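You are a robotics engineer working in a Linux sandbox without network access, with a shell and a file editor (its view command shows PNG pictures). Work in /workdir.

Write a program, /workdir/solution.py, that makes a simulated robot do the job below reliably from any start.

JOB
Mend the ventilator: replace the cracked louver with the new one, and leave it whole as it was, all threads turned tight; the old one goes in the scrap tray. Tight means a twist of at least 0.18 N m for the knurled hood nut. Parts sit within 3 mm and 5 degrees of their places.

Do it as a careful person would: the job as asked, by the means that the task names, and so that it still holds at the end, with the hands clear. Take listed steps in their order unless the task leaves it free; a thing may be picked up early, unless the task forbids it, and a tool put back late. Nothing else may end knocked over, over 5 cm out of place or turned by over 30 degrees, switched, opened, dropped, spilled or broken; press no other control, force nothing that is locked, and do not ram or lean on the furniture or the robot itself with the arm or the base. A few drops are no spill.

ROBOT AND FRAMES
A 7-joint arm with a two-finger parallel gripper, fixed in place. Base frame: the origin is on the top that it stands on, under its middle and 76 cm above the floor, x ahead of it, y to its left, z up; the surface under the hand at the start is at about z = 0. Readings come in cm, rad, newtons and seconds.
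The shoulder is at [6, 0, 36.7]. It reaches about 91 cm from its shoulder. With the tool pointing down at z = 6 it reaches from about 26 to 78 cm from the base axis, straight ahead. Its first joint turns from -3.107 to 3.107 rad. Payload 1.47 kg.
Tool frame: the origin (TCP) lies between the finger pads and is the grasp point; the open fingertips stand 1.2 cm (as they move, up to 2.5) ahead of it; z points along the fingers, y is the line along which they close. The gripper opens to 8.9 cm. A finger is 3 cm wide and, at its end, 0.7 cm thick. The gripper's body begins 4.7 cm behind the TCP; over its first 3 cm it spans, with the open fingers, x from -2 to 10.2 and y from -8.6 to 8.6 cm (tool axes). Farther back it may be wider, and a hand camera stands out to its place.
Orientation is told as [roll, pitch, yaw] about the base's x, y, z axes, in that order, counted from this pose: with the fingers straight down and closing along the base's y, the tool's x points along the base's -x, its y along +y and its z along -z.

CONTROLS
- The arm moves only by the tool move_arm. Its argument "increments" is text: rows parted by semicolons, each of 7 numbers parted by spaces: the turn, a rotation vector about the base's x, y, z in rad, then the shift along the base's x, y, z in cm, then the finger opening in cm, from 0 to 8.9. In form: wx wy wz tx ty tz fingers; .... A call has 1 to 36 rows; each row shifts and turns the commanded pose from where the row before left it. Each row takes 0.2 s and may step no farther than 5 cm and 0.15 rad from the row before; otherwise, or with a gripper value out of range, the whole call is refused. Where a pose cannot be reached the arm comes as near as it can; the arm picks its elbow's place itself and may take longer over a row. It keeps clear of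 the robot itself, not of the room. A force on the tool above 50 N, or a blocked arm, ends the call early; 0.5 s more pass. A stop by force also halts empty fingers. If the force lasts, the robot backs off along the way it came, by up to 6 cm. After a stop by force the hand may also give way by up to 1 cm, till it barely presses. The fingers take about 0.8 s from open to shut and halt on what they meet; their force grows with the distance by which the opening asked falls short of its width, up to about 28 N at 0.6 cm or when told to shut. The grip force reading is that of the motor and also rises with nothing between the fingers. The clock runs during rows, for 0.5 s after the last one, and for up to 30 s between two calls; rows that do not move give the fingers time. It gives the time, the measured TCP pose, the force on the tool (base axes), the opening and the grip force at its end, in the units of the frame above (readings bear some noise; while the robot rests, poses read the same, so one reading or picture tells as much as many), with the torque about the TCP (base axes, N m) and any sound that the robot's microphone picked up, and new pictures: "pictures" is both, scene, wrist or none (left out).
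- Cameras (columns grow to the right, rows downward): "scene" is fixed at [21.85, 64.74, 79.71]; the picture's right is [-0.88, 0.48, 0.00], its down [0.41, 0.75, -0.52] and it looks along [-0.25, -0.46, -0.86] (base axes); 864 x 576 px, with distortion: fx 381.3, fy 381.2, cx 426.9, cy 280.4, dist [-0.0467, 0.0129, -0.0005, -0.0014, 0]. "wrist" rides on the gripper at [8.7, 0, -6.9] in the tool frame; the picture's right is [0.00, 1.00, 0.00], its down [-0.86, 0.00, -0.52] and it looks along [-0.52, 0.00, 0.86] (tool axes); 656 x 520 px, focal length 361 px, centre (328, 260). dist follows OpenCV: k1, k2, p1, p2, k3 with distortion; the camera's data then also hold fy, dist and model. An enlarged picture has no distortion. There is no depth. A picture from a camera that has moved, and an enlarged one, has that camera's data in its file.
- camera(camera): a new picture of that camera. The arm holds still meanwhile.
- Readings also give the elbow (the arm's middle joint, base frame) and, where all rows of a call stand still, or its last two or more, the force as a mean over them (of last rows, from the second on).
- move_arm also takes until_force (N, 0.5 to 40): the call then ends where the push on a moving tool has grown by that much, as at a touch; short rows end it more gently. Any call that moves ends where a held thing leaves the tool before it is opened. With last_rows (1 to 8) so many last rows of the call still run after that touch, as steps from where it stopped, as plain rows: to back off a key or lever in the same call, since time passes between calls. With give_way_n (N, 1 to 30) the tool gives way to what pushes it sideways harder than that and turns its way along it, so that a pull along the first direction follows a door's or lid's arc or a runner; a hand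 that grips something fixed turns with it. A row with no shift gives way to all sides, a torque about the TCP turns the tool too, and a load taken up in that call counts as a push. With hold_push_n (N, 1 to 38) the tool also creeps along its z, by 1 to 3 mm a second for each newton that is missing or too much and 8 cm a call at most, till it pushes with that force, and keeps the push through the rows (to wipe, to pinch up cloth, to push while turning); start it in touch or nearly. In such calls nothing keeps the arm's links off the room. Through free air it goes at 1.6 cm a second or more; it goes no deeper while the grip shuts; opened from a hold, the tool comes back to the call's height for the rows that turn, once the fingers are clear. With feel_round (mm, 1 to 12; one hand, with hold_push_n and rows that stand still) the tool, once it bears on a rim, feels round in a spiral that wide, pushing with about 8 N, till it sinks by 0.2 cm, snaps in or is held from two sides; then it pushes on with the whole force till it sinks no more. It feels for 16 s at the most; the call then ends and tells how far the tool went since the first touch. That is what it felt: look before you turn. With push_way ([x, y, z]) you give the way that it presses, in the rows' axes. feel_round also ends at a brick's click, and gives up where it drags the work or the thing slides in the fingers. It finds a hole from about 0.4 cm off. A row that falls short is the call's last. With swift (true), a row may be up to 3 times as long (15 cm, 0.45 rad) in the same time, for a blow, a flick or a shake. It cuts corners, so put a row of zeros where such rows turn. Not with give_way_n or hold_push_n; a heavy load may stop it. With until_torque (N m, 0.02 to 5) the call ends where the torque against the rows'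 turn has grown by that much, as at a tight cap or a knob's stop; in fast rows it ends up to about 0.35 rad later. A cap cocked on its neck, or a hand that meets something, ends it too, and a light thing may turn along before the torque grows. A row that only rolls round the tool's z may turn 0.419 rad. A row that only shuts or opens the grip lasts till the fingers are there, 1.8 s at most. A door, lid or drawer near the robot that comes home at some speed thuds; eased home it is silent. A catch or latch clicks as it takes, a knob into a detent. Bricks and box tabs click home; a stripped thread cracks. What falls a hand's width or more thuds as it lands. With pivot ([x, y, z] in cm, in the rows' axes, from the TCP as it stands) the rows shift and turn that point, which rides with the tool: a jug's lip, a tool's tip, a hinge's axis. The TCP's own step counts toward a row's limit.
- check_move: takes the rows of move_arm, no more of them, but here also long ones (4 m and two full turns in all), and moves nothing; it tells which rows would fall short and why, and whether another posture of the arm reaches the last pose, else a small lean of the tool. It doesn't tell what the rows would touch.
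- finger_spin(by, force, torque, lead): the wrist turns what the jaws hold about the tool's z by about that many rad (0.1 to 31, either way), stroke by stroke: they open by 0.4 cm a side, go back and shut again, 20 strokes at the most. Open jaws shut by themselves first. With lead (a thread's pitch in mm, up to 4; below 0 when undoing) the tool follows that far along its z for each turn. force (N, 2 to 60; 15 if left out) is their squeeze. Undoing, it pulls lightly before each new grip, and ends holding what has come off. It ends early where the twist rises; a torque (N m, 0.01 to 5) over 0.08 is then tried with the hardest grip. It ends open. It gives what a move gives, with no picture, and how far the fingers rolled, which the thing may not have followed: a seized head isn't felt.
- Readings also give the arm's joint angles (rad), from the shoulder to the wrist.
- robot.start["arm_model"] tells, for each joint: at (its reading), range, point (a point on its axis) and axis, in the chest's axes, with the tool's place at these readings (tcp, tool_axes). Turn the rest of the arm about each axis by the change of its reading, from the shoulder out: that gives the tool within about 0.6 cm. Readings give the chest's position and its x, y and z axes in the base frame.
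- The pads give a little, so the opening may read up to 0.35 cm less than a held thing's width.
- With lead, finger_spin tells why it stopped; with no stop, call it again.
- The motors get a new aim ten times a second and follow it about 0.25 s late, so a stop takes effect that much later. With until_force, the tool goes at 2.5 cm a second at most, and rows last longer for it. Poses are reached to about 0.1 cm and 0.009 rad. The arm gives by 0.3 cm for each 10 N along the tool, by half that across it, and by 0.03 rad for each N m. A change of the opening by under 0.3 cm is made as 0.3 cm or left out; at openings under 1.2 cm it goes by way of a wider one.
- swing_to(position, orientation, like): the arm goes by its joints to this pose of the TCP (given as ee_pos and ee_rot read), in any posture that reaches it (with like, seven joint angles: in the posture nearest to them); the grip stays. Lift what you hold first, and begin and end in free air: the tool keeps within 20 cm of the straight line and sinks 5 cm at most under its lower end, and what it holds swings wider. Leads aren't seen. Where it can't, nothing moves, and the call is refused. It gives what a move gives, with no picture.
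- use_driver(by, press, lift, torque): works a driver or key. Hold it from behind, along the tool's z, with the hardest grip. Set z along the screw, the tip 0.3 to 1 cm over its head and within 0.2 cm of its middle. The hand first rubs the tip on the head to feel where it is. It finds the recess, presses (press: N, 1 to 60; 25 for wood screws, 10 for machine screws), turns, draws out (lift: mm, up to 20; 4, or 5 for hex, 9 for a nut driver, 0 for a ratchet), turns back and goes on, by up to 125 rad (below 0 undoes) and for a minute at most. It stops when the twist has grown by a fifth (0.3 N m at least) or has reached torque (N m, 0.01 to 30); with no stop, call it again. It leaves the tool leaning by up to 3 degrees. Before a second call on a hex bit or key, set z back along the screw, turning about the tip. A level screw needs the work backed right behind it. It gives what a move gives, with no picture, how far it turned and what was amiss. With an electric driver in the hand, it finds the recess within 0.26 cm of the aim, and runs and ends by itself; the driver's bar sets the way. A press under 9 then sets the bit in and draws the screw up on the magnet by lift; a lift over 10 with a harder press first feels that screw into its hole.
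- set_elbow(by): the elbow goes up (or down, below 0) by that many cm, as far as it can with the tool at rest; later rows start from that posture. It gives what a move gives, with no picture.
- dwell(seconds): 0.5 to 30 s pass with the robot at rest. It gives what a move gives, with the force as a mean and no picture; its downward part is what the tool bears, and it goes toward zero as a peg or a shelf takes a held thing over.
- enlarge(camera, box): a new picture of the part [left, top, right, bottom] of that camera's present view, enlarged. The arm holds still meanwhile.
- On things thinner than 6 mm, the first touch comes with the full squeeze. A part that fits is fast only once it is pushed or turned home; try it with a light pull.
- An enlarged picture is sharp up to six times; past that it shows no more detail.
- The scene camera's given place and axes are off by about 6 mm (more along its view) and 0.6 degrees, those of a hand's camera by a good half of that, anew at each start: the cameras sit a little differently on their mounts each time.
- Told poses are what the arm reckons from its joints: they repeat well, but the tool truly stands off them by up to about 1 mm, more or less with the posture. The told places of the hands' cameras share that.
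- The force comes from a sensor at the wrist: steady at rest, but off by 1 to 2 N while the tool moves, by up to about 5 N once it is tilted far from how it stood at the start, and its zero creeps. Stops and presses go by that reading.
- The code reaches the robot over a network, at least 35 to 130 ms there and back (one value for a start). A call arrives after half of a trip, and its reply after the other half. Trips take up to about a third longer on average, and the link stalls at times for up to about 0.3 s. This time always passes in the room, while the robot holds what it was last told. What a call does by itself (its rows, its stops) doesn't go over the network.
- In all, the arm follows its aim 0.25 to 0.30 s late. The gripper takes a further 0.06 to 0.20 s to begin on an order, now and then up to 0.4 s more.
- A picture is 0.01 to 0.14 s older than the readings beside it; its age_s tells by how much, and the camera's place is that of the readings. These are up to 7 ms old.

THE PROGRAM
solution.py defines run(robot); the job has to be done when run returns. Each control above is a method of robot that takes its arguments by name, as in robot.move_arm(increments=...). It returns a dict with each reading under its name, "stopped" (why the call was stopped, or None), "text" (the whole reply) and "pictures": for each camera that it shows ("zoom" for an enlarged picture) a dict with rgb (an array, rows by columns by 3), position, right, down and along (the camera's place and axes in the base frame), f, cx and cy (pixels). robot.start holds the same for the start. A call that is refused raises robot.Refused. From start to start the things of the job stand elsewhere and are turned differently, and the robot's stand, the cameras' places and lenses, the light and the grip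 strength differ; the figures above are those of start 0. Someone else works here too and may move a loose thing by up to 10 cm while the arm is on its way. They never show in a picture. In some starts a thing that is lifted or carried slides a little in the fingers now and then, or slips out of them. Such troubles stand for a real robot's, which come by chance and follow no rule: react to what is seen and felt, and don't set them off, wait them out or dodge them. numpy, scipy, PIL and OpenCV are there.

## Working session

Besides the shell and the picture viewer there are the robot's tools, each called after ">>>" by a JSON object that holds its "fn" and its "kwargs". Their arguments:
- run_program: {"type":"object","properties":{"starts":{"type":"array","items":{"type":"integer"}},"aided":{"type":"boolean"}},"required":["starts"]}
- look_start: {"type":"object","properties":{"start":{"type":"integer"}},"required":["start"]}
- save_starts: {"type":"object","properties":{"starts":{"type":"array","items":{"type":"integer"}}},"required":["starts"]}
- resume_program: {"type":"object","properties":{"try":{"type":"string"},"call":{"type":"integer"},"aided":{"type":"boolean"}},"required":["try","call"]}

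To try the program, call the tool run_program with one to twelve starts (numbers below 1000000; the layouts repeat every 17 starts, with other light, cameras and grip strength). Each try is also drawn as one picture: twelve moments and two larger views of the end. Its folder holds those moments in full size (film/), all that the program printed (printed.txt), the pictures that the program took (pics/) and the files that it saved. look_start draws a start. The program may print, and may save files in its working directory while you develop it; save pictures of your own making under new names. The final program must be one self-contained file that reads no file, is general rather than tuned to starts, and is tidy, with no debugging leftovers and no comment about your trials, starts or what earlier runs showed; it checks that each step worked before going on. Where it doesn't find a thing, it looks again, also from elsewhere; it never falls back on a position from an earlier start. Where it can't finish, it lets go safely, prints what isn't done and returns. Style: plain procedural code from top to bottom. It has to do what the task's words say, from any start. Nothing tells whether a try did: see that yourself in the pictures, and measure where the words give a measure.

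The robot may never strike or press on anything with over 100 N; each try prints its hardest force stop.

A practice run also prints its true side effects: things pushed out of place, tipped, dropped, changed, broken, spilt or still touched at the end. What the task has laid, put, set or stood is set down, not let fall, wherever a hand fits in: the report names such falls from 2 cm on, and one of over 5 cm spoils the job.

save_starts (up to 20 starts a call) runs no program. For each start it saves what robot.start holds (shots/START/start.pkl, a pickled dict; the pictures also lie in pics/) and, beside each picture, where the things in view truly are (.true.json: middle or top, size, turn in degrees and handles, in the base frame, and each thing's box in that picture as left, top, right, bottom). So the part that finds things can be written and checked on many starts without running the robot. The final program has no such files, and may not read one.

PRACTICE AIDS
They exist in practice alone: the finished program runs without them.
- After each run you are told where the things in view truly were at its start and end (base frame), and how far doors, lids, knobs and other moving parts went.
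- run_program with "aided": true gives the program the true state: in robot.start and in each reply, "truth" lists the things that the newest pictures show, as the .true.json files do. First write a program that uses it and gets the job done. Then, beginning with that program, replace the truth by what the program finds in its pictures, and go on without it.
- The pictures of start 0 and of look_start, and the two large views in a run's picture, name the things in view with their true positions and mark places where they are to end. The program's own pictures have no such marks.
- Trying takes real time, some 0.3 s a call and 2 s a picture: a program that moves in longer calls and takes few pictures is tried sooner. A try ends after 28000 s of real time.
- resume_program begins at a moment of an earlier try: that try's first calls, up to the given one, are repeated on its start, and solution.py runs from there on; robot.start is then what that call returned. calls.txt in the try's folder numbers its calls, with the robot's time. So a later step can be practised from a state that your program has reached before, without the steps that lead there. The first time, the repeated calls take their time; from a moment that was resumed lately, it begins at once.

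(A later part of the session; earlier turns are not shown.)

```bash
cd /workdir && cat src/e_move.py src/f_sight.py
```

```text
# ---------------------------------------------------------------- moving

class Trouble(Exception):
    """A step did not work; it may be tried again."""


class Hopeless(Exception):
    """The job cannot be finished."""


def note(reading):
    """Keeps a reading.  S['aim'] tracks the commanded pose; a stop, or a row that falls short,
    sets it to the measured one."""
    S['reading'] = reading
    S['tcp'] = np.array(reading['ee_pos'], float)
    S['tool'] = Rotation.from_euler('xyz', reading['ee_rot']).as_matrix() @ DOWN
    S['halt'] = reading.get('stopped') or 'out of reach' * ('out of reach' in reading.get('text', ''))
    if S['halt'] or 'aim' not in S:
        S['aim'] = S['tcp'], S['tool']


def trim():
    """In free air, takes up a part of the difference between the tracked and the measured pose."""
    position, axes = S['aim']
    S['aim'] = position + 0.4 * (S['tcp'] - position), turn_by(0.4 * turn_between(axes, S['tool'])) @ axes


def holding(name):
    return abs(S['reading']['opening'] - PARTS[name]['width']) < 0.5


def follow(poses, opening=None, **options):
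    """Moves through the poses (position, axes), one to a row; False if it was stopped."""
    S['opening'] = S['opening'] if opening is None else opening
    for first in range(0, len(poses), 36):
        rows = []
        for position, axes in poses[first:first + 36]:
            row = [*turn_between(S['aim'][1], axes), *(position - S['aim'][0]), S['opening']]
            rows.append(' '.join('%.5f' % x for x in row))
            S['aim'] = position, axes
        try:
            note(S['robot'].move_arm(increments=';'.join(rows), **options))
        except S['robot'].Refused as refusal:
            S['aim'] = S['tcp'], S['tool']
            raise Trouble('a move was refused: %s' % refusal)
        if S['held'] and (not holding(S['held']) or 'left the tool' in S['halt']):
            raise Trouble('the %s left the fingers' % S['held'])
        if S['halt']:
            return False
    return True


def path(start, end, step=3.0):
    """Poses from start to end, round the shoulder, with the last joint kept within its range."""
    (p, a), (q, b) = start, end
    swing = wrap(bearing(q) - bearing(p))
    spin = swing - (twist_of(q, b) - twist_of(p, a))
    slant = upright(yaw_of(a)).T @ a
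    tip = turn_between(slant, upright(yaw_of(b)).T @ b)
    near, far = apart(p, SHOULDER), apart(q, SHOULDER)
    length = np.linalg.norm([swing * max(near, far), far - near, q[2] - p[2]])
    count = int(np.ceil(max(length / step, np.hypot(spin, np.linalg.norm(tip)) / 0.13, 1)))
    return [(at(SHOULDER + (near + t * (far - near)) * heading(bearing(p) + t * swing), p[2] + t * (q[2] - p[2])),
             upright(yaw_of(a) + t * spin) @ turn_by(t * tip) @ slant) for t in np.arange(1, count + 1) / count]


def move(position, axes=None, step=3.0, **options):
    return follow(path(S['aim'], (position, S['aim'][1] if axes is None else axes), step), **options)


def rest(rows=1, **options):
    return follow([S['aim']] * rows, **options)


def within_reach(position, axes):
    while stretch(position, axes) > 0.1 and apart(position, SHOULDER) > 40:
        position = position - 0.2 * heading(bearing(position))
    return position, axes


def askew():
    """By how much the last joint differs from where it stands with the elbow over the arm."""
    return abs(wrap(S['reading']['joint angles'][6] - twist_of(*S['aim'])))


def straighten():
    """Brings the elbow over the arm; a wound-up arm is lifted and swung to its usual posture."""
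    note(S['robot'].set_elbow(by=30))
    if askew() > 1.2 or abs(S['reading']['joint angles'][4]) > 2.0:
        move(*within_reach(at(S['tcp'], 38), S['tool']))
        angle = bearing(S['tcp'])
        position = at(SHOULDER + 42 * heading(angle), 42)
        orientation = Rotation.from_matrix(twisted(position, 0.0) @ DOWN).as_euler('xyz')
        log('SWING', S['reading']['joint angles'])
        try:
            note(S['robot'].swing_to(position=position.tolist(), orientation=orientation.tolist(),
                                     like=[float(angle), 0.0, 0.0, 1.7, 0.0, 1.4, 0.0]))
        except S['robot'].Refused as refusal:
            raise Trouble('the arm cannot be unwound: %s' % refusal)
        S['aim'] = S['tcp'], S['tool']


def travel(position, axes, opening=None):
    """Goes up as far as needed, across and down to a pose in free air."""
    if askew() > 0.25 and (lean(-S['tool'][:, 2]) < 0.2 or S['wound']):
        straighten()
    start = S['aim']
    tree = obstacles(scenery())
    for level in (0, 14, 27, 35):
        level = max(level, start[0][2], position[2])
        rise, drop = (at(start[0], level), start[1]), (at(position, level), axes)
        across = path(rise, drop, 2.0)
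        room = min(gaps(across, S['opening'], tree))
        if S['held']:
            middles = np.array([p + a @ S['in hand'][0] for p, a in across]) + UP * height(S['held']) / 2
            room = min(room, min(tree.query(middles)[0].min(), from_clutter(middles).min())
                       - height(S['held']) / 2)
        if room > 2.5 or (apart(start[0], position) < 1.5 and len(across) < 3):
            break
    poses = path(start, rise) + path(rise, drop) + path(drop, (position, axes))
    S['wound'] = not follow([within_reach(*pose) for pose in poses], opening)
    if S['wound']:
        raise Trouble('the arm was stopped on its way: %s' % S['halt'])


def feel_down(position, force=3.0):
    """Goes gently down toward a position; gives how far above it a touch stopped the tool."""
    axes = S['aim'][1]
    for stage, step in ((position + 1.3 * UP, 0.45), (position, 0.15)):
        while S['tcp'][2] > stage[2] + 0.15:
            before = S['tcp'][2]
            if move(stage, axes, step, until_force=force):
                break
            if before - S['tcp'][2] < 0.15 or S['tcp'][2] < position[2] + 0.9:
                return S['tcp'][2] - position[2]
    return 0.0


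def look():
    """A picture of the hand camera, taken in free air."""
    rest(pictures='wrist')
    trim()
    return make_view('wrist')


def raise_elbow():
    """Turns the last joint away from its stop and brings the elbow over the arm."""
    joint = S['reading']['joint angles'][6]
    position, axes = S['aim']
    follow([(position, turn_by(UP * np.sign(joint) * a) @ axes) for a in np.arange(0, abs(joint) - 1.0, 0.13)])
    note(S['robot'].set_elbow(by=30))
# ---------------------------------------------------------------- sighting the things of the job

def held_solid():
    foot, axis = S['in hand']
    return S['held'], S['tcp'] + S['tool'] @ foot, S['tool'] @ axis


def held_skew():
    """The pitch of the tool at which the held part stands upright."""
    return np.arctan2(S['in hand'][1][0], -S['in hand'][1][2])


def held_square():
    return abs(held_skew()) < (0.06 if S['held'] == 'nut' else 0.2)


def middle_of(solid):
    return solid[1] + solid[2] * PARTS[solid[0]]['waist']


def posed(name, middle, axis):
    return name, middle - axis * PARTS[name]['waist'], axis


def depth(name, axis):
    """How far a part reaches down from its middle."""
    r, z = np.array(PARTS[name]['shape'], float).T
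    return np.max(r * np.hypot(axis[0], axis[1]) - (z - PARTS[name]['waist']) * axis[2])


def refit(views, solid, spread, others, axes=np.eye(3)):
    """Fits a part, as (quality, solid).  The spread frees its shifts along and turns about the axes."""
    free = np.nonzero(spread)[0]

    def model(numbers):
        change = np.zeros(6)
        change[free] = numbers
        return [posed(solid[0], middle_of(solid) + axes @ change[:3], turn_by(axes @ change[3:]) @ solid[2])]

    numbers, quality = fit(views, model, 0.0 * free, np.array(spread)[free], [8, 5, 3, 2, 2], others)
    return quality, model(numbers)[0]


def best_of(fits):
    return max(fits, key=lambda found: found[0], default=(0.0, None))


def likeness(view, solid):
    """How well the part's colour fills the solid's outline in a picture and ends there."""
    body = fill_hull(np.zeros(view['rgb'].shape[:2], np.uint8), project(view, surface(solid)))
    band = cv2.dilate(body, np.ones((21, 21), np.uint8)) - cv2.dilate(body, np.ones((7, 7), np.uint8))
    maps = view['colours']
    colour = dict(white=maps['pale'], black=maps['black'] - maps['white'], ochre=maps['ochre'])[PARTS[solid[0]]['colour']]
    body, band = body * past_fingers(view), band * past_fingers(view)
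    return (colour * body).sum() / (body.sum() + 20) - 0.5 * max((colour * band).sum() / (band.sum() + 20), 0)


def wrong_way_round(view, solid):
    """The nut's top is plain and its foot shows the dark bore; True where the end that faces
    the camera does not look as this pose has it."""
    name, foot, axis = solid
    facing = axis @ unit(eye(view)[0] - foot)
    if name != 'nut' or abs(facing) < 0.55:
        return False
    spokes = np.array([heading(a) for a in np.arange(0, 6.2, 0.4)]) @ frame(axis).T
    points = foot + axis * height(name) * (facing > 0) + np.array([0.15, 0.8])[:, None, None] * spokes
    middle, ring = sample(view['rgb'], project(view, points)).mean((1, 2)) + 8
    log('  bore', facing, middle / ring)
    return (middle < 0.72 * ring) != (facing < 0)


def rated(views, solid, spread, axes=np.eye(3)):
    """Fits a loose part; its quality counts only as far as the colour bears it out."""
    quality, solid = refit(views, solid, spread, scenery(solid[0]), axes)
    quality *= np.clip(max(likeness(view, solid) for view in views) / 0.7, 0, 1)
    return quality * (1 - 0.45 * np.mean([wrong_way_round(view, solid) for view in views])), solid


def sight_held(view):
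    """Measures how the held part sits between the pads.  It may have slid along the fingers; a shift
    across them or a turn is believed only where it fits clearly better."""
    name, foot, axis = held_solid()
    tool = S['tool']
    quality, solid = refit([view], (name, foot, axis), [0, 0, 0.5], [], tool)
    trials = [(0.07, [0.5, 0, 0.5], [(0, 0, 0)]), (0.1, [0.5, 0, 0.5, 0, 0.2], [(0, 0, 0)])]
    if quality < 0.62:
        trials = [(0.0, [0, 0, 0.5], [(0, z, 0) for z in (-0.5, 0.5, 1.0, 1.5, 2.0)]),
                  (0.07, [0.5, 0, 0.5], [(x, 0, 0) for x in (-0.6, 0, 0.6)]),
                  (0.1, [0.5, 0, 0.5, 0, 0.2], [(0, 0, a) for a in (-0.5, -0.25, 0, 0.25, 0.5)])]
    for margin, spread, changes in trials:
        starts = [posed(name, middle_of(solid) + tool @ [x, 0, z], turn_by(tool[:, 1] * a) @ solid[2])
                  for x, z, a in changes]
        found = best_of([refit([view], start, spread, [], tool) for start in starts])
        log('  held?', quality, found[0], tool.T @ (found[1][1] - S['tcp']), tool.T @ found[1][2])
        if found[0] > quality + margin:
            quality, solid = found
    log('held', name, quality, tool.T @ (solid[1] - S['tcp']), tool.T @ solid[2])
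    if quality < 0.4:
        raise Trouble('the %s does not show between the fingers' % name)
    S['in hand'] = tool.T @ (solid[1] - S['tcp']), tool.T @ solid[2]


def sight_pole(view):
    """Brings the pole's place up to date; gives how far off it was."""
    held = [held_solid()] if S['held'] else []
    thing = 'ventilator' if 'hood' in S['on'] else 'pole'
    for attempt in range(3):
        guess = S['pole']
        if attempt == 2:
            guess = (candidates([view], thing, guess, 14, count=1) or [(0, guess)])[0][1]
        if attempt:
            guess = guess + best_shift([view], stack(guess, S['on']), 3.0, held)[0]
        centre, quality = fit([view], lambda n: stack(n, S['on']), guess[:2], [1, 1], [6, 3], held)
        centre, quality = fit([view], lambda n: stack(n, S['on'], n[2:]), [*centre, 0, 0], [1, 1, 0.1, 0.1],
                              [3, 2, 2], held)
        log('pole', centre, quality)
        if quality > 0.5:
            off, S['pole'] = apart(centre, S['pole']), at(centre, 0)
            return off
    raise Trouble('the pole does not show where it should')


def height_on_rod(view, name):
    """The height of a part's foot on the rod, or None if it is not there."""
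    starts = [(name, at(S['pole'], PARTS[name]['seat'] + z), UP) for z in (0, 0.6)]
    quality, solid = best_of([refit([view], start, [0, 0, 0.5], scenery(name)) for start in starts])
    quality = max(quality, refit([view], solid, [0.1, 0.1], scenery(name))[0])
    log('on rod', name, quality, likeness(view, solid), solid[1][2])
    return solid[1][2] if quality + 0.4 * likeness(view, solid) > 0.58 else None


def in_tray(place, margin=0.0):
    if not S['tray']:
        return False
    centre, yaw = S['tray']
    return bool(np.all(np.abs((place - centre) @ turn_by(UP * yaw))[:2] < TRAY[:2] / 2 - margin))


def standing(views, name, near, within, count=2):
    """The best fit of a part that stands upright on the table or in the tray."""
    fits = []
    for _, place in candidates(views, name, near, within, count=count):
        foot = at(place, TRAY_FLOOR * in_tray(place))
        foot = foot + best_shift(views, [(name, foot, UP)], 1.5, scenery(name))[0]
        fits.append(rated(views, (name, foot, UP), [1, 1]))
    return best_of(fits)


def sight_part(view, name):
    """Brings a loose part's pose up to date; gives how far off it was, or None if it is not seen."""
    last = S['loose'][name]
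    spread = [1, 1] if abs(last[2][2]) > 0.999 else [1, 1, 0, 0, 0, 0.1]
    quality, solid = rated([view], last, spread)
    if quality < 0.7:
        shifted = name, last[1] + best_shift([view], [last], 1.8, scenery(name))[0], last[2]
        quality, solid = best_of([(quality, solid), rated([view], shifted, spread)])
    if quality < 0.5 and lean(last[2]) < 0.05:
        quality, solid = best_of([(quality, solid), standing([view], name, last[1], 13)])
    log('part', name, quality, likeness(view, solid), *solid[1:])
    if quality < 0.42:
        S['last seen'][name] = S['loose'].pop(name)[1]
        return None
    S['loose'][name] = solid
    return apart(solid[1], last[1])


def sight_tray(views, near=None):
    """Brings the tray's place up to date; False if these views do not show it well."""
    for _, place in candidates(views, 'tray', near, 16, count=2):
        centre, yaw, quality = max((fit_tray(view, place) for view in views), key=lambda found: found[2])
        log('tray', centre, yaw, quality)
        if quality > 0.88:
            S['tray'] = centre, yaw
            account_for(centre, 10.5)
            return True
    return False


def overviews(place):
    """Views all round from high up: over the place first, then over the pole and on a ring round it."""
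    ring = [S['pole'] + 22 * heading(bearing(S['pole']) + a) for a in (1.6, -1.6, 2.6, -2.6, 0.6, -0.6)]
    for centre in [place] + [p for p in [S['pole']] + ring if apart(p, place) > 6]:
        position = at(SHOULDER + np.clip(apart(centre, SHOULDER), 32, 62) * heading(bearing(centre)), 38)
        views = []
        for twist in np.array([2.1, 0, -2.1]) * (1 if twist_of(*S['aim']) > 0 else -1):
            travel(position, twisted(position, twist))
            views.append(look())
            carve(views[-1])
        yield views


def find_tray(place):
    if not any(sight_tray(views) for views in overviews(place)):
        raise Hopeless('the scrap tray is not to be seen')


def tumbled(views, name, place, level):
    """The best fit of a part that may lie in any way near a place, or lean on something there."""
    fits = []
    for _, spot in candidates(views, name, place, 5, level, 1):
        floor = level or TRAY_FLOOR * in_tray(spot) + PARTS['pole']['shape'][3][1] * (apart(spot, S['pole']) < 6.7)
        for tilt in PARTS[name]['rests']:
            slanted = 0 < tilt < np.pi
            starts = []
            for angle in np.arange(12 if slanted else 1) * np.pi / 6:
                axis = np.cos(tilt) * UP + np.sin(tilt) * heading(angle)
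                solid = posed(name, at(spot, floor + depth(name, axis)), axis)
                shift, score = best_shift(views, [solid], 1.8, scenery(name))
                starts.append((score, (name, solid[1] + shift, axis)))
            for _, solid in sorted(starts, key=lambda start: -start[0])[:4]:
                fits.append(rated(views, solid, [1, 1, 0, 0, 0, 0.2 * slanted]))
    log('tumbled', name, [(round(q, 2), *middle_of(s).round(1), *s[2].round(2)) for q, s in sorted(fits, key=lambda f: -f[0])[:5]])
    quality, solid = best_of(fits)
    if 0 < quality < 0.7:
        for _, start in sorted(fits, key=lambda found: -found[0])[:4]:
            for _ in range(2):
                free, start = rated(views, start, [1, 1, 0.5, 0.2, 0.2], frame(start[2]))
            log('  free', free, middle_of(start), start[2])
            if free > quality + 0.15 and -0.3 < middle_of(start)[2] - depth(name, start[2]) - level < 3:
                quality, solid = free - 0.1, start
    return quality, solid


def examine(name, place, level, least=0.5):
    """Looks closely from two sides at what lies at a place, and keeps it if it fits the part."""
    options = [(0.2 * z, *within_reach(at(place, level + z), twisted(place, twist)))
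               for z in (11, 17, 24, 32) for twist in np.arange(-2.4, 2.5, 0.4)]
    poses = [pose for _, *pose in roomiest(options, 8.9, scenery(name))]
    poses = poses[:1] + [p for p in poses if abs(wrap(yaw_of(p[1]) - yaw_of(poses[0][1]))) > 1.1][:1]
    views = []
    for pose in poses:
        travel(*pose, 8.9)
        views.append(look())
    quality, solid = tumbled(views, name, place, level) if views else (0.0, None)
    if quality > least:
        S['loose'][name] = solid
        account_for(solid[1], radius(name) + 3)
    return quality > least


def search(name, least):
    """Looks for a part on the rod, on the plate and on the table; True once it is found."""
    last = S['last seen'].get(name, S['pole'])
    tried = [solid[1] for solid in S['loose'].values()]
    for views in overviews(last):
        if apart(views[0]['tcp'], S['pole']) < 15:
            sight_pole(views[-1])
            if sum(height_on_rod(view, name) is not None for view in views) >= 2:
                S['on'].append(name)
                return True
        spots = [(score, place, 0.0) for score, place in candidates(views, name, last, 45, count=6)]
        spots += [(score - 0.1, place, PLATE) for score, place in candidates(views, name, S['pole'], 6, PLATE, 1)]
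        spots = sorted(spots, key=lambda spot: 0.01 * apart(spot[1], last) - spot[0])
        log('spots', [(round(s, 2), *p[:2], l) for s, p, l in spots])
        for _, place, level in [s for s in spots if all(apart(s[1], p) > 2 for p in tried)][:2]:
            if examine(name, place, level, least):
                return True
            tried.append(place)
    return False


def find(name):
    if not (search(name, 0.5) or search(name, 0.38)):
        raise Hopeless('the %s is not to be seen' % name)


def spot_ventilator(views):
    """The ventilator's rough place, from these views or from a sweep over the table."""
    first, level = bearing(S['tcp']), max(S['tcp'][2], 44)
    for turn in (0, 0.6, -0.6, 1.2, -1.2, None):
        for score, place in candidates(views, 'ventilator', count=1):
            if score > 0.85:
                return place
        if turn is not None:
            position = at(SHOULDER + 42 * heading(np.clip(first + turn, -2.2, 2.2)), level)
            views = []
            for twist in (2.1, 0, -2.1):
                move(position, twisted(position, twist))
                views.append(look())
    raise Hopeless('the ventilator is not to be seen')


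def survey():
    """Finds the ventilator, the tray and the new louver, maps the free room, and measures how the
    hand camera sits on its mount."""
    views = [make_view('scene'), make_view('wrist')]
    position, axes = views[1]['camera']
    S['hand camera'] = S['tool'].T @ (position - S['tcp']), S['tool'].T @ axes
    for view in views:
        carve(view)
    raise_elbow()
    spread = [2, 2] + [0.4] * 3 + [0.006] * 3 + [0.003] * 2
    for _ in range(3):
        centre, views = spot_ventilator(views[-2:]), []
        for k, twist in enumerate(np.linspace(SWING, -SWING, 4) * (1 if twist_of(*S['aim']) > 0 else -1)):
            position = at(centre, 46) + twisted(centre, twist)[:, 1] * 6 * (-1) ** k
            move(*within_reach(position, twisted(position, twist)))
            views.append(look())
        S['mount'] = np.zeros(8)
        centre = spot_ventilator(views)
        centre = centre + best_shift(views, stack(centre, ASSEMBLY), 2.5)[0]
        numbers, quality = fit(views, lambda n: stack(n, ASSEMBLY), [*centre[:2], *S['mount']], spread,
                               [10, 6, 3, 2, 2], calibrate=True)
        if quality > 0.7:
            break
    else:
        raise Hopeless('the ventilator does not look as it should')
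    S['pole'] = at(numbers, 0)
    for twist in np.array([1.57, -1.57]) * (1 if twist_of(*S['aim']) > 0 else -1):
        move(at(S['pole'], 26), twisted(S['pole'], twist))
        views.append(look())
    kept = S['mount']
    numbers, quality = fit(views, lambda n: stack(n, ASSEMBLY), [*numbers[:2], *kept], spread, [5, 3, 2, 2],
                           calibrate=True)
    log('mount', numbers, quality)
    if quality < 0.7:
        S['mount'] = kept
    sight_pole(views[-1])
    for view in views:
        carve(view)
    account_for(S['pole'], 10)
    account_for(SHOULDER, 18)
    if not sight_tray(views[:4]):
        find_tray(S['pole'])
    quality, solid = standing(views[:4], 'new louver', S['pole'], 45, 4)
    log('new louver', quality, solid)
    if quality > 0.55:
        S['loose']['new louver'] = solid
        account_for(solid[1], 6)
    else:
        find('new louver')
```

```bash
cd /workdir && cat src/g_job.py
```

```text
# ---------------------------------------------------------------- taking and putting

def spread_for(name):
    return PARTS[name]['width'] + 2.6


def choose(options, opening, name):
    """The roomiest of the poses (penalty, position, axes) that the arm can take."""
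    for _, position, axes in roomiest(options, opening, scenery(name))[:12]:
        if lean(-axes[:, 2]) < 0.2 or in_reach(position, axes):
            return position, axes
    raise Trouble('there is no room for the hand at the %s' % name)


def in_reach(position, axes):
    poses = [S['aim']] + path(S['aim'], (at(position, 30), axes), 12) + [(position, axes)]
    poses = poses[::len(poses) // 30 + 1] + poses[-1:]
    rows = [' '.join('%.5f' % x for x in (*turn_between(a, b), *(q - p), S['opening']))
            for (p, a), (q, b) in zip(poses, poses[1:])]
    return 'would fall short' not in S['robot'].check_move(increments=';'.join(rows))


def shut_on(solid):
    """Shuts the fingers on a part and notes how it sits in them."""
    name, foot, axis = solid
    rest(4, opening=0.0)
    if not holding(name):
        rest(3)
    if not holding(name):
        rest(3, opening=spread_for(name))
        raise Trouble('the fingers missed the %s' % name)
    S['held'] = name
    S['in hand'] = (S['tool'].T @ (foot - S['tcp'])) * [1, 0, 1], unit((S['tool'].T @ axis) * [1, 0, 1])


def let_go(opening):
    S['held'] = None
    rest(3, opening=opening)


def grip_place(solid, axes):
    """Where the TCP goes to grip a part with the tool in these axes."""
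    name, _, axis = solid
    back = PARTS[name]['grip'] - PARTS[name]['waist']
    position = middle_of(solid) - axes[:, 2] * back
    ground = middle_of(solid)[2] - depth(name, axis)
    tips = position[2] + axes[2, 2] * tip_reach(PARTS[name]['width']) - 1.5 * abs(axes[2, 0])
    return position + UP * max(ground + 0.3 - tips, 0)


def grips(solid):
    """The ways to grip a loose part, as (penalty, position, axes).  One that has tumbled is gripped
    so that it can be set down more upright."""
    name, foot, axis = solid
    if abs(axis[2]) > 0.99:
        yaws = np.pi + bearing(foot) - np.arange(-2.4, 2.5, 0.2)
    else:
        yaws = np.arctan2(axis[1], axis[0]) + np.array([0, np.pi])
    options = []
    for yaw in yaws:
        for pitch in np.arange(PITCHES[0], PITCHES[1] + 0.01, 0.15):
            axes = upright(yaw) @ turn_by([0, pitch, 0])
            skew = np.arctan2(axis @ axes[:, 0], -axis @ axes[:, 2])
            left = abs(skew - np.clip(skew, *PITCHES))
            penalty = 12 * left + 2 * abs(pitch) + (lean(axis) < 0.8) * (4 * abs(skew) + 2 * (abs(skew) > 0.1))
            options.append((penalty, grip_place(solid, axes), axes))
    best = min(option[0] for option in options)
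    return [option for option in options if option[0] < best + 7]


def pick_up(name):
    """Grips a loose part and lifts it a little."""
    position, axes = choose(grips(S['loose'][name]), spread_for(name), name)
    travel(position - 5 * axes[:, 2], axes, spread_for(name))
    off = sight_part(look(), name)
    if off is None or off > 1.0:
        raise Trouble('the %s is not where it was' % name)
    position = grip_place(S['loose'][name], axes)
    move(position - 4 * axes[:, 2], axes)
    if not move(position, axes, 0.5, until_force=5) and np.linalg.norm(S['tcp'] - position) > 0.4:
        raise Trouble('the fingers met something on their way to the %s' % name)
    shut_on(S['loose'][name])
    del S['loose'][name]
    move(position - 2.5 * axes[:, 2] + 2.5 * UP, axes, 1.5)


def poses_on_rod(name, offset, pitch=0.0):
    """Poses that put the given point of the tool at a part's seat, at any twist."""
    seat = at(S['pole'], PARTS[name]['seat'])
    return [(0.0, seat - axes @ offset, axes) for axes in (twisted(seat, t, pitch) for t in np.arange(-2.4, 2.5, 0.2))]


def bears_pole():
    return S['reading']['ft_force'][2] < -5


def lift_off(name):
    """Draws the held part up and off the rod."""
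    position, axes = S['aim']
    clear = at(position, ROD_TOP + 0.8 + PARTS[name]['grip'])
    for _ in range(3):
        passed = move(clear, axes, 0.5, until_force=7)
        if bears_pole():
            break
        if passed:
            S['on'].remove(name)
            return move(clear + 2.7 * UP, axes, 1.5)
    move(position, axes, 0.3)
    raise Trouble('the %s sticks on the rod' % name)


def take_off(name):
    """Takes the top part off the rod."""
    if name == 'nut':
        unscrew()
    else:
        grip = PARTS[name]['grip']
        _, axes = choose(poses_on_rod(name, grip * UP), spread_for(name), name)
        travel(at(S['pole'], 24.5), axes, spread_for(name))
        if sight_pole(look()) > 1.0:
            raise Trouble('the pole is not where it was')
        position = at(S['pole'], PARTS[name]['seat'] + grip)
        move(at(position, 23.5), axes)
        if not move(position, axes, 0.5, until_force=5) and S['tcp'][2] > position[2] + 0.4:
            raise Trouble('the fingers met something on their way to the %s' % name)
        shut_on((name, at(position, PARTS[name]['seat']), UP))
    lift_off(name)


def locate(name):
    if not S['held'] and name not in S['on'] and name not in S['loose']:
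        find(name)


def take(name):
    """Takes a part from wherever it is, so that it is held about square."""
    for _ in range(5):
        locate(name)
        if not S['held']:
            (take_off if name in S['on'] else pick_up)(name)
        sight_held(look())
        if held_square():
            return
        park(name)
    raise Trouble('the %s cannot be gripped square' % name)


def standing_poses(place, yaws):
    """Poses that set the held part down at a place, as upright as can be."""
    name, (foot, axis) = S['held'], S['in hand']
    middle = middle_of((name, foot, axis))
    options = []
    for extra in (0, 0.15, -0.15, 0.3):
        for yaw in yaws:
            axes = upright(yaw) @ turn_by([0, np.clip(held_skew() + extra, *PITCHES), 0])
            position = place + UP * depth(name, axes @ axis) - axes @ middle
            options.append((20 * abs(extra), position, axes))
    return options


def set_down(position, axes, opening):
    """Lowers the held part till it stands, lets go of it and looks where it stays."""
    name = S['held']
    move(position + 4 * UP, axes)
    above = feel_down(position - 0.8 * UP) - 0.8
    log('set down', name, above)
    if above > 2.2:
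        raise Trouble('the %s met something on its way down' % name)
    _, foot, axis = held_solid()
    let_go(opening)
    S['last seen'][name] = foot
    move(S['aim'][0] - 5 * axes[:, 2], axes, 1.5)
    if lean(axis) < 0.5:
        S['loose'][name] = name, at(middle_of((name, foot, axis)), TRAY_FLOOR * in_tray(foot)), UP
        if sight_part(look(), name) is not None:
            return
    if not examine(name, foot, 0.0):
        raise Trouble('the %s is not where it was set down' % name)


def park(name):
    """Sets the held part down on a bare piece of the table."""
    for _ in range(4):
        options = []
        for penalty, place in parking_places(name):
            yaws = np.pi + bearing(place) - np.arange(-2.4, 2.5, 0.4)
            options += [(penalty + extra, *pose) for extra, *pose in standing_poses(place, yaws) if extra == 0]
        position, axes = choose(options, spread_for(name), name)
        place = at(position + axes @ middle_of((name, *S['in hand'])), 0)
        travel(position + 12 * UP, axes)
        view = look()
        round_it = np.linalg.norm(FLOOR - place, axis=-1) < radius(name) + 3
        pixels = project(view, FLOOR[round_it])
        shown = sample(past_fingers(view), pixels)
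        taken = ((1 - sample(view['colours']['table'], pixels)) * shown).sum() * CELL ** 2
        log('park', place, shown.mean(), taken)
        S['bare'][round_it] = False
        if taken < 4:
            set_down(position, axes, spread_for(name))
            S['bare'][round_it] = True
            return
    raise Trouble('there is no bare place for the %s' % name)


def scrap(name):
    """Sets the held part down in the middle of the tray."""
    opening = PARTS[name]['width'] + 1.2
    for level in (24, 8, 8, 8):
        centre, yaw = S['tray']
        yaws = [yaw + side * np.pi / 2 + a for side in (-1, 1) for a in np.arange(-0.9, 1.0, 0.15)]
        position, axes = choose(standing_poses(at(centre, TRAY_FLOOR), yaws), opening, name)
        travel(position + level * UP, axes)
        if not sight_tray([look()], centre):
            find_tray(centre)
        elif level == 8 and apart(S['tray'][0], centre) < 1.0:
            break
    else:
        raise Trouble('the tray does not stay in its place')
    set_down(position + S['tray'][0] - centre, axes, opening)
    if not in_tray(middle_of(S['loose'][name]), 2.5):
        raise Trouble('the %s is not in the tray' % name)


def find_rod(name, axes, seat):
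    """Lowers the held part over the rod.  Where it lands on the rod's end, it is tried again a
    little to the side, round and round."""
    size = 0.11 if name == 'nut' else 0.22
    misses = [0 * UP] + [size * r * heading(a) for r in (1, 2) for a in (0, np.pi, 1, -1, 2.1, -2.1)]
    foot, axis = S['in hand']
    highest = 0.0
    for miss in misses + misses[:3]:
        over = at(S['pole'], 0) - axes @ (foot + miss)
        move(over + (ROD_TOP + 0.4) * UP, axes, 0.45, until_force=4)
        above = feel_down(over + (seat - 0.6) * UP, 4.0) - 0.6
        log('find rod', name, miss[:2], above)
        if above < (max(0.15, highest - 0.36) if name == 'nut' else 0.6):
            S['in hand'] = foot + miss, axis
            return
        if not -1.0 < seat + above - ROD_TOP < 0.3:
            break
        highest = max(highest, above)
        move(at(S['aim'][0], over[2] + ROD_TOP + 0.4), axes, 0.5)
        trim()
    raise Trouble('the %s does not go on the rod' % name)


def put_on(name, seat):
    """Threads the held part on the rod and lowers it till its foot is at the seat."""
    options = poses_on_rod(name, S['in hand'][0], held_skew())
    _, axes = choose(options[:2] if name == 'nut' else options, spread_for(name), name)
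    travel(at(S['pole'], ROD_TOP + 3.5) - axes @ S['in hand'][0], axes)
    view = look()
    sight_held(view)
    if sight_pole(view) > 1.0 or not held_square():
        raise Trouble('the %s or the pole has shifted' % name)
    axes = upright(yaw_of(axes)) @ turn_by([0, held_skew(), 0])
    move(at(S['pole'], ROD_TOP + 2.2) - axes @ S['in hand'][0], axes)
    trim()
    find_rod(name, axes, seat)
    S['on'].append(name)


def sight_on_rod(name):
    """Brings the pole's place up to date and gives the height of a part's foot on the rod."""
    view = look()
    if sight_pole(view) > 1.0:
        raise Trouble('the pole is not where it was')
    level = height_on_rod(view, name)
    if level is None:
        S['on'].remove(name)
        S['last seen'][name] = S['pole']
        raise Trouble('the %s is not on the rod' % name)
    return level


def leave_seated(name):
    """Lets go of a part on the rod and checks from above that it is on its seat."""
    let_go(spread_for(name))
    move(at(S['aim'][0], 25.5), step=1.5)
    if abs(sight_on_rod(name) - PARTS[name]['seat']) > 0.3:
        raise Trouble('the %s is not on its seat' % name)


# ---------------------------------------------------------------- the nut

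def stroke(level, start, end, lead=0.0, step=0.4, **options):
    """Turns the hand from one twist to another, with the held nut on the pole's axis; it sinks by
    lead for each rad."""
    across = S['in hand'][0][0] if S['held'] else 0.0
    poses = []
    for twist in np.linspace(start, end, int(np.ceil(abs(end - start) / step)) + 1):
        axes = twisted(S['pole'], twist)
        poses.append((at(S['pole'], level - lead * (twist - start)) - across * axes[:, 0], axes))
    return follow(path(S['aim'], poses[0]) + poses[1:], **options)


def open_and_return(level, twist):
    let_go(5.0)
    stroke(level, twist_of(*S['aim']), twist)
    trim()


def sight_nut():
    S['nut foot'] = np.clip(sight_on_rod('nut'), PARTS['nut']['seat'], NUT_LOOSE)


def grip_nut(twist):
    """Grips the nut on the rod; gives the height of the TCP."""
    position, axes = at(S['pole'], S['nut foot'] + PARTS['nut']['grip']), twisted(S['pole'], twist)
    if S['tcp'][2] < position[2] + 1:
        move(position, axes)
    elif not move(position, axes, 0.5, until_force=5):
        raise Trouble('the fingers met something on their way to the nut')
    shut_on(('nut', at(position, S['nut foot']), UP))
    S['in hand'] = PARTS['nut']['grip'] * UP, -UP
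    return position[2]


def nut_is_free():
    """Tries the held nut with a light pull; one that does not follow is eased back."""
    (position, axes), before = S['aim'], S['tcp'][2]
    move(position + 0.5 * UP, axes, 0.075, until_force=3.5)
    log('pull', S['tcp'][2] - before, S['reading']['ft_force'], bool(S['reading']['stopped']))
    if S['tcp'][2] > before + 0.33 and not bears_pole():
        return True
    move(position, axes)
    return False


def undo_gently(level):
    """An undoing stroke near the thread's end.  A nut that resists there would turn the pole along,
    so it is turned on a little, which sets it right."""
    for _ in range(2):
        if stroke(level, twist_of(*S['aim']), -SWING, LEAD, 0.15, until_torque=0.15):
            return True
        twist = twist_of(*S['aim'])
        stroke(level, twist, twist + 0.5, LEAD, 0.15, until_torque=0.15)
    return False


def unscrew():
    """Turns the nut off its thread, stroke by stroke, and ends holding it."""
    travel(at(S['pole'], 25.5), twisted(S['pole'], SWING), 5.0)
    for count in range(18):
        if count % 3 == 0:
            sight_nut()
        level = grip_nut(SWING)
        near_end = S['nut foot'] > NUT_LOOSE - 0.25
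        if count == 0 and not near_end:
            stroke(level, SWING, SWING - 0.4, LEAD, 0.1)
        if not (undo_gently(level) if near_end else stroke(level, twist_of(*S['aim']), -SWING, LEAD)):
            raise Trouble('the nut does not turn')
        if near_end and nut_is_free():
            return
        S['nut foot'] = min(S['nut foot'] + 2 * SWING * LEAD, NUT_LOOSE)
        open_and_return(level + 2 * SWING * LEAD, SWING)
    raise Trouble('the nut does not come off')


def twist_felt():
    return S['reading']['wrist_torque'][2]


def turn_tight(level, zero):
    """Turns the nut on in small steps from where it met resistance; True once it is tight."""
    twists = []
    twist = twist_of(*S['aim'])
    while twist < SWING + 0.3 and len(twists) < 14:
        stroke(level, twist, twist + 0.05)
        twist += 0.05
        twists.append(twist_felt() - zero)
        log('tight', twists[-1], twist, yaw_of(S['tool']), S['reading']['ft_force'], S['reading']['opening'], S['reading']['finger_force'])
        if len(twists) > 3 and (np.mean(twists[-3:]) >= TIGHT or sum(t > 0.8 * TIGHT for t in twists) >= 6):
            return True
        if len(twists) > 4 and max(twists) < 0.08:
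            break
    return False


def start_thread():
    """Gives the held nut its first turn and checks that the thread has taken it."""
    stroke(S['tcp'][2] - 0.03, twist_of(*S['aim']), SWING, LEAD, 0.14, until_torque=0.12)
    if nut_is_free():
        lift_off('nut')
        raise Trouble('the nut has not caught its thread')
    S['caught'] = True


def screw_down():
    """Turns the nut down its thread, stroke by stroke, and ends holding it once it is tight."""
    seat = PARTS['nut']['seat']
    for count in range(16):
        open_and_return(S['aim'][0][2], -SWING)
        if count % 3 == 0:
            sight_nut()
            if count and S['nut foot'] > NUT_LOOSE - 0.15:
                break
        zero = twist_felt()
        level = grip_nut(-SWING)
        step = 0.4 if S['nut foot'] > seat + 0.2 else 0.15
        if not stroke(level, -SWING, SWING, LEAD, step, until_torque=0.12) and turn_tight(S['tcp'][2], zero):
            S['caught'] = False
            return
        S['nut foot'] = max(S['nut foot'] - 2 * SWING * LEAD, seat)
    S['caught'] = False
    raise Trouble('the nut does not get tight')


# ---------------------------------------------------------------- the job

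def set_aside(name):
    take(name)
    park(name)


def discard(name):
    take(name)
    scrap(name)


def install(name):
    take(name)
    put_on(name, PARTS[name]['seat'])
    leave_seated(name)


def fasten(name):
    locate(name)
    if name in S['on'] and S['caught']:
        travel(at(S['pole'], 25.5), twisted(S['pole'], -SWING), 5.0)
    else:
        take(name)
        put_on(name, NUT_LOOSE)
        start_thread()
    screw_down()
    leave_seated(name)


def recover():
    """After a step that failed: gives up a part that is gone or fast, and backs off."""
    name = S['held']
    gone = name and not holding(name)
    if gone:
        S['last seen'][name] = at(S['tcp'], 0)
        S['loose'].pop(name, None)
        S['on'] = [n for n in S['on'] if n != name]
    if gone or name in S['on']:
        let_go(spread_for(name))
    position, axes = S['aim']
    clear = ROD_TOP + 7 if apart(position, S['pole']) < 4 else min(position[2] + 4, 38)
    move(position - axes[:, 2] * max(clear - position[2], 0), axes, 1.0)


def persist(step, name):
    """Does a step with a part, trying again where it fails."""
    for attempt in range(10):
        try:
            if attempt:
                recover()
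            if attempt % 3 == 2 and S['held']:
                park(S['held'])
            return step(name)
        except Trouble as trouble:
            print('Trying again:', trouble)
            log('TROUBLE', trouble, S['tcp'], S['reading']['opening'], S['halt'])
    raise Hopeless('the %s could not be brought to its place' % name)


def withdraw():
    """Sets down what is held and takes the hand up and clear."""
    try:
        if S['held']:
            recover()
        if S['held']:
            park(S['held'])
        position, axes = S['aim']
        move(*within_reach(at(position, max(position[2], 36)), axes))
    except Trouble as trouble:
        print('The hand could not be taken clear:', trouble)


def run(robot):
    S.clear()
    S.update({'robot': robot, 'opening': 8.9, 'held': None, 'mount': np.zeros(8), 'pole': np.zeros(3),
              'on': list(ASSEMBLY), 'nut foot': PARTS['nut']['seat'], 'caught': False, 'wound': False, 'loose': {},
              'last seen': {}, 'tray': None, 'clutter': None,
              'free': np.zeros(ROOM.shape[:3], bool), 'bare': np.zeros(FLOOR.shape[:2], bool)})
    note(robot.start)
    steps = [(set_aside, 'nut', 'take the nut off'),
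             (set_aside, 'hood', 'take the hood off'),
             (discard, 'cracked louver', 'put the cracked louver in the scrap tray'),
             (install, 'new louver', 'put the new louver on'),
             (install, 'hood', 'put the hood on'),
             (fasten, 'nut', 'screw the nut on tight')]
    try:
        survey()
        while steps:
            persist(*steps[0][:2])
            steps.pop(0)
        print('The ventilator is mended.')
    except (Trouble, Hopeless) as reason:
        print('Stopped: %s. Not done: %s.' % (reason, '; '.join(step[2] for step in steps)))
    withdraw()
```

```bash
cd /workdir && cat dev/build.py dev/ed.py dev/log.py dev/util.py dev/x_base.py dev/x_drop.py dev/t_bare.py; cat dev/resume.py; ls dev runs
```

```text
"""build.py [extra files]: src/*.py (+ extras) -> solution.py"""
import sys,glob
parts=sorted(glob.glob('/workdir/src/*.py'))+sys.argv[1:]
open('/workdir/solution.py','w').write('\n\n\n'.join(open(p).read().strip('\n') for p in parts)+'\n')
def sub(path, old, new, n=1):
    s=open('/workdir/'+path).read()
    assert s.count(old)>=1, (path, old)
    assert n==0 or s.count(old)==n, (path, old, s.count(old))
    open('/workdir/'+path,'w').write(s.replace(old,new))
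def func(path, name, new):
    """replace a top-level def"""
    import re
    s=open('/workdir/'+path).read()
    m=re.search(r'^def %s\(.*?(?=\n\n\n|\Z)'%name, s, re.S|re.M)
    assert m, name
    if new.strip(): s=s[:m.start()]+new.strip('\n')+s[m.end():]
    else: s=s[:m.start()]+s[m.end():].lstrip('\n')
    open('/workdir/'+path,'w').write(s)
def log(*items):
    def text(x):
        if isinstance(x, (float, np.floating)): return '%.2f' % x
        if isinstance(x, (np.ndarray, list, tuple)): return '[' + ' '.join(map(text, x)) + ']'
        return str(x)
    with open('log.txt', 'a') as f:
        f.write('%.0f ' % S['reading']['clock'] + ' '.join(map(text, items)) + '\n')


_look = look


def look():
    import json
    view = _look()
    r = S['reading']
    with open('looks.txt', 'a') as f:
        f.write(json.dumps(dict(t=r['clock'], ee_pos=r['ee_pos'], ee_rot=r['ee_rot'], opening=r['opening'], mount=list(S['mount']), held=S['held'], nut=S['nut foot'], cam=[x.tolist() for x in S['hand camera']],
                                hand=[list(x) for x in S['in hand']] if S['held'] else None, pole=list(S['pole']), on=S['on'],
                                tray=[list(S['tray'][0]), S['tray'][1]] if S['tray'] else None,
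                                loose={k: [list(s[1]), list(s[2])] for k, s in S['loose'].items()})) + '\n')
    return view


def checkpoint():
    import pickle, gzip
    keep = {k: v for k, v in S.items() if k not in ('robot', 'reading', 'clutter')}
    pickle.dump(keep, gzip.open('ck_%04d.pkl' % round(S['reading']['clock']), 'wb', 1))


_take, _persist, _put_on, _note = take, persist, put_on, note


def note(reading):
    _note(reading)
    heard = [l for l in reading.get('text', '').split('\n') if 'sound' in l or 'heard' in l or 'microphone' in l]
    if heard:
        log('SOUND', *heard)


def take(name):
    checkpoint()
    return _take(name)


def put_on(name, seat):
    checkpoint()
    return _put_on(name, seat)


def persist(step, name):
    S['brought'] = S.get('brought', 0) + 1
    if S['brought'] < S.get('skip', 0):
        return
    log('STEP', name, step.__name__)
    return _persist(step, name)
import json, cv2, numpy as np, glob, os
def load(path):
    j = json.load(open(path.replace('.png', '.json')))
    c = {k: (np.array(v, float) if isinstance(v, list) else v) for k, v in j.items()}
    c['rgb'] = cv2.imread(path)[..., ::-1].copy()
    return c
def truth(s, name):
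    for c in ['scene', 'wrist']:
        for t in json.load(open(f'/workdir/shots/{s % 17}/pics/000_{c}.true.json'))['things']:
            if t['name'] == name: return t
from scipy.spatial.transform import Rotation
def lib(*parts):
    g = {}
    for p in sorted(glob.glob('/workdir/src/*.py')):
        if not parts or os.path.basename(p)[0] in parts: exec(compile(open(p).read(), p, 'exec'), g)
    g['S'].update({'mount': np.zeros(8), 'held': None, 'nut foot': 18.5, 'hand camera': (np.array([8.655, 0, -6.87]), Rotation.from_matrix(RC).as_matrix()), 'tray': None, 'loose': {}})
    g['log'] = lambda *a: None
    return g
RC = np.array([[0, 1, 0], [-0.8556, 0, -0.5177], [-0.5177, 0, 0.8556]]).T
def view(g, path, opening=8.88, wrist=None):
    c = load(path)
    wrist = ('dist' not in c and c['rgb'].shape[1] == 656) if wrist is None else wrist
    A = np.column_stack([c['right'], c['down'], c['along']]); R = A @ RC.T
    rd = dict(ee_pos=c['position'] - R @ [8.66, 0, -6.9], ee_rot=Rotation.from_matrix(R @ np.diag([-1., 1, -1])).as_euler('xyz'), opening=opening)
    return view_of(g, dict(rd, pictures={'wrist' if wrist else 'scene': c}), 'wrist' if wrist else 'scene')
def view_of(g, r, cam='wrist'):
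    g['note'](r); return g['make_view'](cam)
def draw(g, v, solids, others=(), scale=2, crop=True):
    im = cv2.resize(v['rgb'][..., ::-1].astype(np.uint8), None, fx=scale, fy=scale, interpolation=cv2.INTER_CUBIC); allp = []
    for k, s in enumerate(solids):
        p, n, o = g['edges_of'](v, s, solids[:k] + solids[k + 1:] + list(others))
        px = g['project'](v, s[1] + p @ g['frame'](s[2]).T); allp += list(px)
        for q, f in zip(px, o): cv2.circle(im, tuple(np.round((q + .5) * scale - .5).astype(int)), 1, (0, 255, 0) if f else (0, 0, 255), -1)
    if crop and allp:
        a = np.array(allp) * scale; lo = np.maximum(a.min(0) - 25, 0).astype(int); hi = (a.max(0) + 25).astype(int)
        im = im[lo[1]:hi[1], lo[0]:hi[0]]
    return im
def sheet(ims, path, cols=4, w=480, h=480):
    out = []
    for i in ims:
        s = min(w / i.shape[1], h / i.shape[0]); i = cv2.resize(i, None, fx=s, fy=s, interpolation=cv2.INTER_AREA if s < 1 else cv2.INTER_LINEAR)
        c = np.zeros((h, w, 3), np.uint8); c[:min(h, i.shape[0]), :min(w, i.shape[1])] = i[:h, :w]; out.append(c)
    while len(out) % cols: out.append(out[0] * 0)
    cv2.imwrite(path, np.vstack([np.hstack(out[i:i + cols]) for i in range(0, len(out), cols)]))
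import functools
@functools.cache
def looks(run):
    L = [json.loads(l) for l in open(f'/workdir/runs/{run}/looks.txt')]
    fs = [f for f in sorted(glob.glob(f'/workdir/runs/{run}/pics/*_wrist.png'), key=lambda f: int(os.path.basename(f).split('_')[0])) if not f.endswith('000_wrist.png')]
    J = [json.load(open(f.replace('.png', '.json'))) for f in fs]; k = 0
    for l in L:
        R = Rotation.from_euler('xyz', l['ee_rot']).as_matrix() @ np.diag([-1., 1, -1]); p = l['ee_pos'] + R @ l['cam'][0]
        while np.linalg.norm(p - J[k]['position']) > 0.6: k += 1
        l['file'] = fs[k]; k += 1
    return L
def look_at(run, t):
    return min(looks(run), key=lambda l: abs(l['t'] - t))
def pic_at(run, t):
    return look_at(run, t)['file']
def restore(g, l):
    S = g['S']; A = np.array
    S.update(mount=A(l['mount']), held=l['held'], pole=A(l['pole']), on=list(l['on']), tray=(A(l['tray'][0]), l['tray'][1]) if l['tray'] else None,
             loose={k: (k, A(s[0]), A(s[1])) for k, s in l['loose'].items()}, reading=dict(l, clock=l['t']), tcp=A(l['ee_pos']),
             tool=Rotation.from_euler('xyz', l['ee_rot']).as_matrix() @ g['DOWN'])
    S.setdefault('last seen', {}); S['nut foot'] = l.get('nut', 18.5)
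    S.setdefault('free', np.zeros(g['ROOM'].shape[:3], bool))
    if l['held']: S['in hand'] = tuple(map(A, l['hand']))
    S['hand camera'] = tuple(map(A, l['cam']))
    return view_of(g, dict(l, clock=l['t'], pictures={'wrist': load(l['file'])}))
def tr(names=('cover pole', 'knurled hood nut')):
    return [(x['centre'], x['yaw'], x.get('tilt')) for x in S['robot'].camera(camera='scene')['truth'] if x['name'] in names]
def show(tag):
    r = S['reading']
    print(tag, 'z', r['ee_pos'][2], 'F', r['ft_force'], 'T', r['wrist_torque'][2], 'op', r['opening'], (r['stopped'] or '')[:17], tr())
def withdraw(): pass
TRUE = {'nut': 'knurled hood nut', 'hood': 'rain hood', 'new louver': 'louver', 'cracked louver': 'cracked louver'}
def tr(names):
    seen = S['robot'].camera(camera='scene')['truth'] + S['robot'].camera(camera='wrist')['truth']
    return [(x['centre'], x.get('tilt')) for x in seen if x['name'] in names][:1]
def drop_test(name, cases):
    for pitch, z in cases:
        persist(take, name)
        log('TEST drop', pitch, z)
        place = parking_places(name)[0][1]
        axes = twisted(place, 1.57 if pitch else 0.0, pitch)
        travel(at(place, z), axes)
        S['last seen'][name] = place
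        let_go(8.0)
        rest(8)
        seen = tr((TRUE[name],))
        log('TRUTH', seen)
        print('dropped', name, pitch, z, place[:2], seen, '%.0f' % S['reading']['clock'])
        recover()
        try:
            persist(take, name)
        finally:
            seen = tr((TRUE[name],))
            log('TRUTH', seen)
            print('   then', seen, '%.0f' % S['reading']['clock'])
    park(name)
_sd = set_down
def set_down(*a):
    name = S['held']
    try: _sd(*a)
    finally: log('TRUTH', tr((TRUE[name],)), S['loose'].get(name))
_survey = survey
def survey():
    _survey()
    experiment()
    raise Hopeless('experiment over')
import sys; sys.path.insert(0,'/workdir/dev')
from util import *
import re
g=lib(); S=g['S']; globals().update({k:v for k,v in g.items() if not k.startswith('__')})
def taken(view, place, r, thr):
    step = np.linalg.norm(cv2.morphologyEx(view['rgb'], cv2.MORPH_GRADIENT, np.ones((3, 3), np.uint8)), axis=-1)
    edges = (step > thr) * (cv2.erode(view['colours']['table'], np.ones((7, 7), np.uint8)) < 0.3) * past_fingers(view)
    edges = cv2.dilate(edges.astype(np.float32), np.ones((9, 9), np.uint8))
    m = np.linalg.norm(FLOOR - place, axis=-1) < r + 2.5
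    return sample(edges, project(view, FLOOR[m])).sum() * CELL ** 2
for run in sorted(os.path.basename(r) for r in glob.glob('/workdir/runs/018_*')+glob.glob('/workdir/runs/031_*')):
    out=[]
    for line in open(f'/workdir/runs/{run}/log.txt'):
        m=re.match(r'(\d+) park \[(\S+) (\S+) \S+\] (\S+) (\S+)',line)
        if m and float(m[4])>0.3:
            l=look_at(run,int(m[1])); v=restore(g,l); p=np.array([float(m[2]),float(m[3]),0])
            out.append('%s %s: %.0f>%.0f/%.0f'%(m[1],l['held'][:3],float(m[5]),taken(v,p,radius(l['held']),25),taken(v,p,radius(l['held']),40)))
    pos=[]
    for l in looks(run):
        for n,s in l['loose'].items():
            if not l['held'] and apart(l['ee_pos'],s[0])<3 and 7<l['ee_pos'][2]<20 and len(pos)<4 and n!='cracked louver':
                v=restore(g,l); pos.append('%s %.0f/%.0f'%(n[:3],taken(v,np.array(s[0])*[1,1,0],1.66,25),taken(v,np.array(s[0])*[1,1,0],1.66,40)))
    print(run[4:],out,pos)
"""resume.py run time [extra.py]: builds solution.py to go on from a checkpoint; prints the call to resume at"""
import sys,glob,subprocess,re
run,t=sys.argv[1],float(sys.argv[2])
f=min(glob.glob(f'/workdir/runs/{run}/ck_*.pkl'),key=lambda f:abs(int(f[-8:-4])-t)); t=int(f[-8:-4])
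calls=[(int(l.split()[0]),float(l.split()[1])) for l in open(f'/workdir/runs/{run}/calls.txt') if re.match(r'\d+ [\d.]+ s',l)]
import pickle,gzip,base64
data=base64.b64encode(open(f,'rb').read()).decode()
open('/tmp/ck.py','w').write(f'''
def survey():
    import pickle, gzip, base64
    S.update(pickle.loads(gzip.decompress(base64.b64decode("{data}"))))
    S['skip'], S['brought'] = S['brought'], 0
    S.setdefault('caught', False); S.setdefault('wound', False)
    note(S['reading'])
    if np.linalg.norm(S['aim'][0] - S['tcp']) > 0.5:
        S['aim'] = S['tcp'], S['tool']
    if 'experiment' in globals():
        experiment()
        raise Hopeless('experiment over')
''')
subprocess.run(['python3','/workdir/dev/build.py','/workdir/dev/log.py','/tmp/ck.py']+sys.argv[3:])
print(f,[c for c in calls if abs(c[1]-t)<1.6])
dev:
aided.py
aided_lib.py
at.py
base.py
build.py
ed.py
log.py
mont.py
resume.py
t_bare.py
t_bore.py
t_cal.py
t_cal2.py
t_grip.py
t_like.py
t_part.py
t_rod.py
t_room.py
t_shape.py
t_shape2.py
util.py
x_base.py
x_drop.py
x_entry.py
x_nut.py
x_nut2.py
x_spin.py
x_survey.py
x_tight.py

runs:
002_start6
003_start16
004_start16
005_start16
006_start0
006_start3
007_start3
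008_start1
008_start10
008_start11
008_start12
008_start15
008_start5
008_start7
008_start8
009_start7
010_start16
011_start16
012_start16
013_start16
014_start0
014_start1
014_start11
014_start12
014_start3
014_start4
014_start7
014_start9
015_start3
016_start102
016_start103
016_start104
016_start106
016_start107
016_start3
017_start107
018_start108
018_start109
018_start110
018_start111
018_start112
018_start113
018_start114
018_start115
018_start116
018_start117
019_start114
020_start114
021_start114
022_start114
023_start114
024_start114
025_start114
026_start114
027_start115
028_start115
029_start115
030_start115
031_start1
031_start12
031_start14
031_start4
031_start7
031_start9
```

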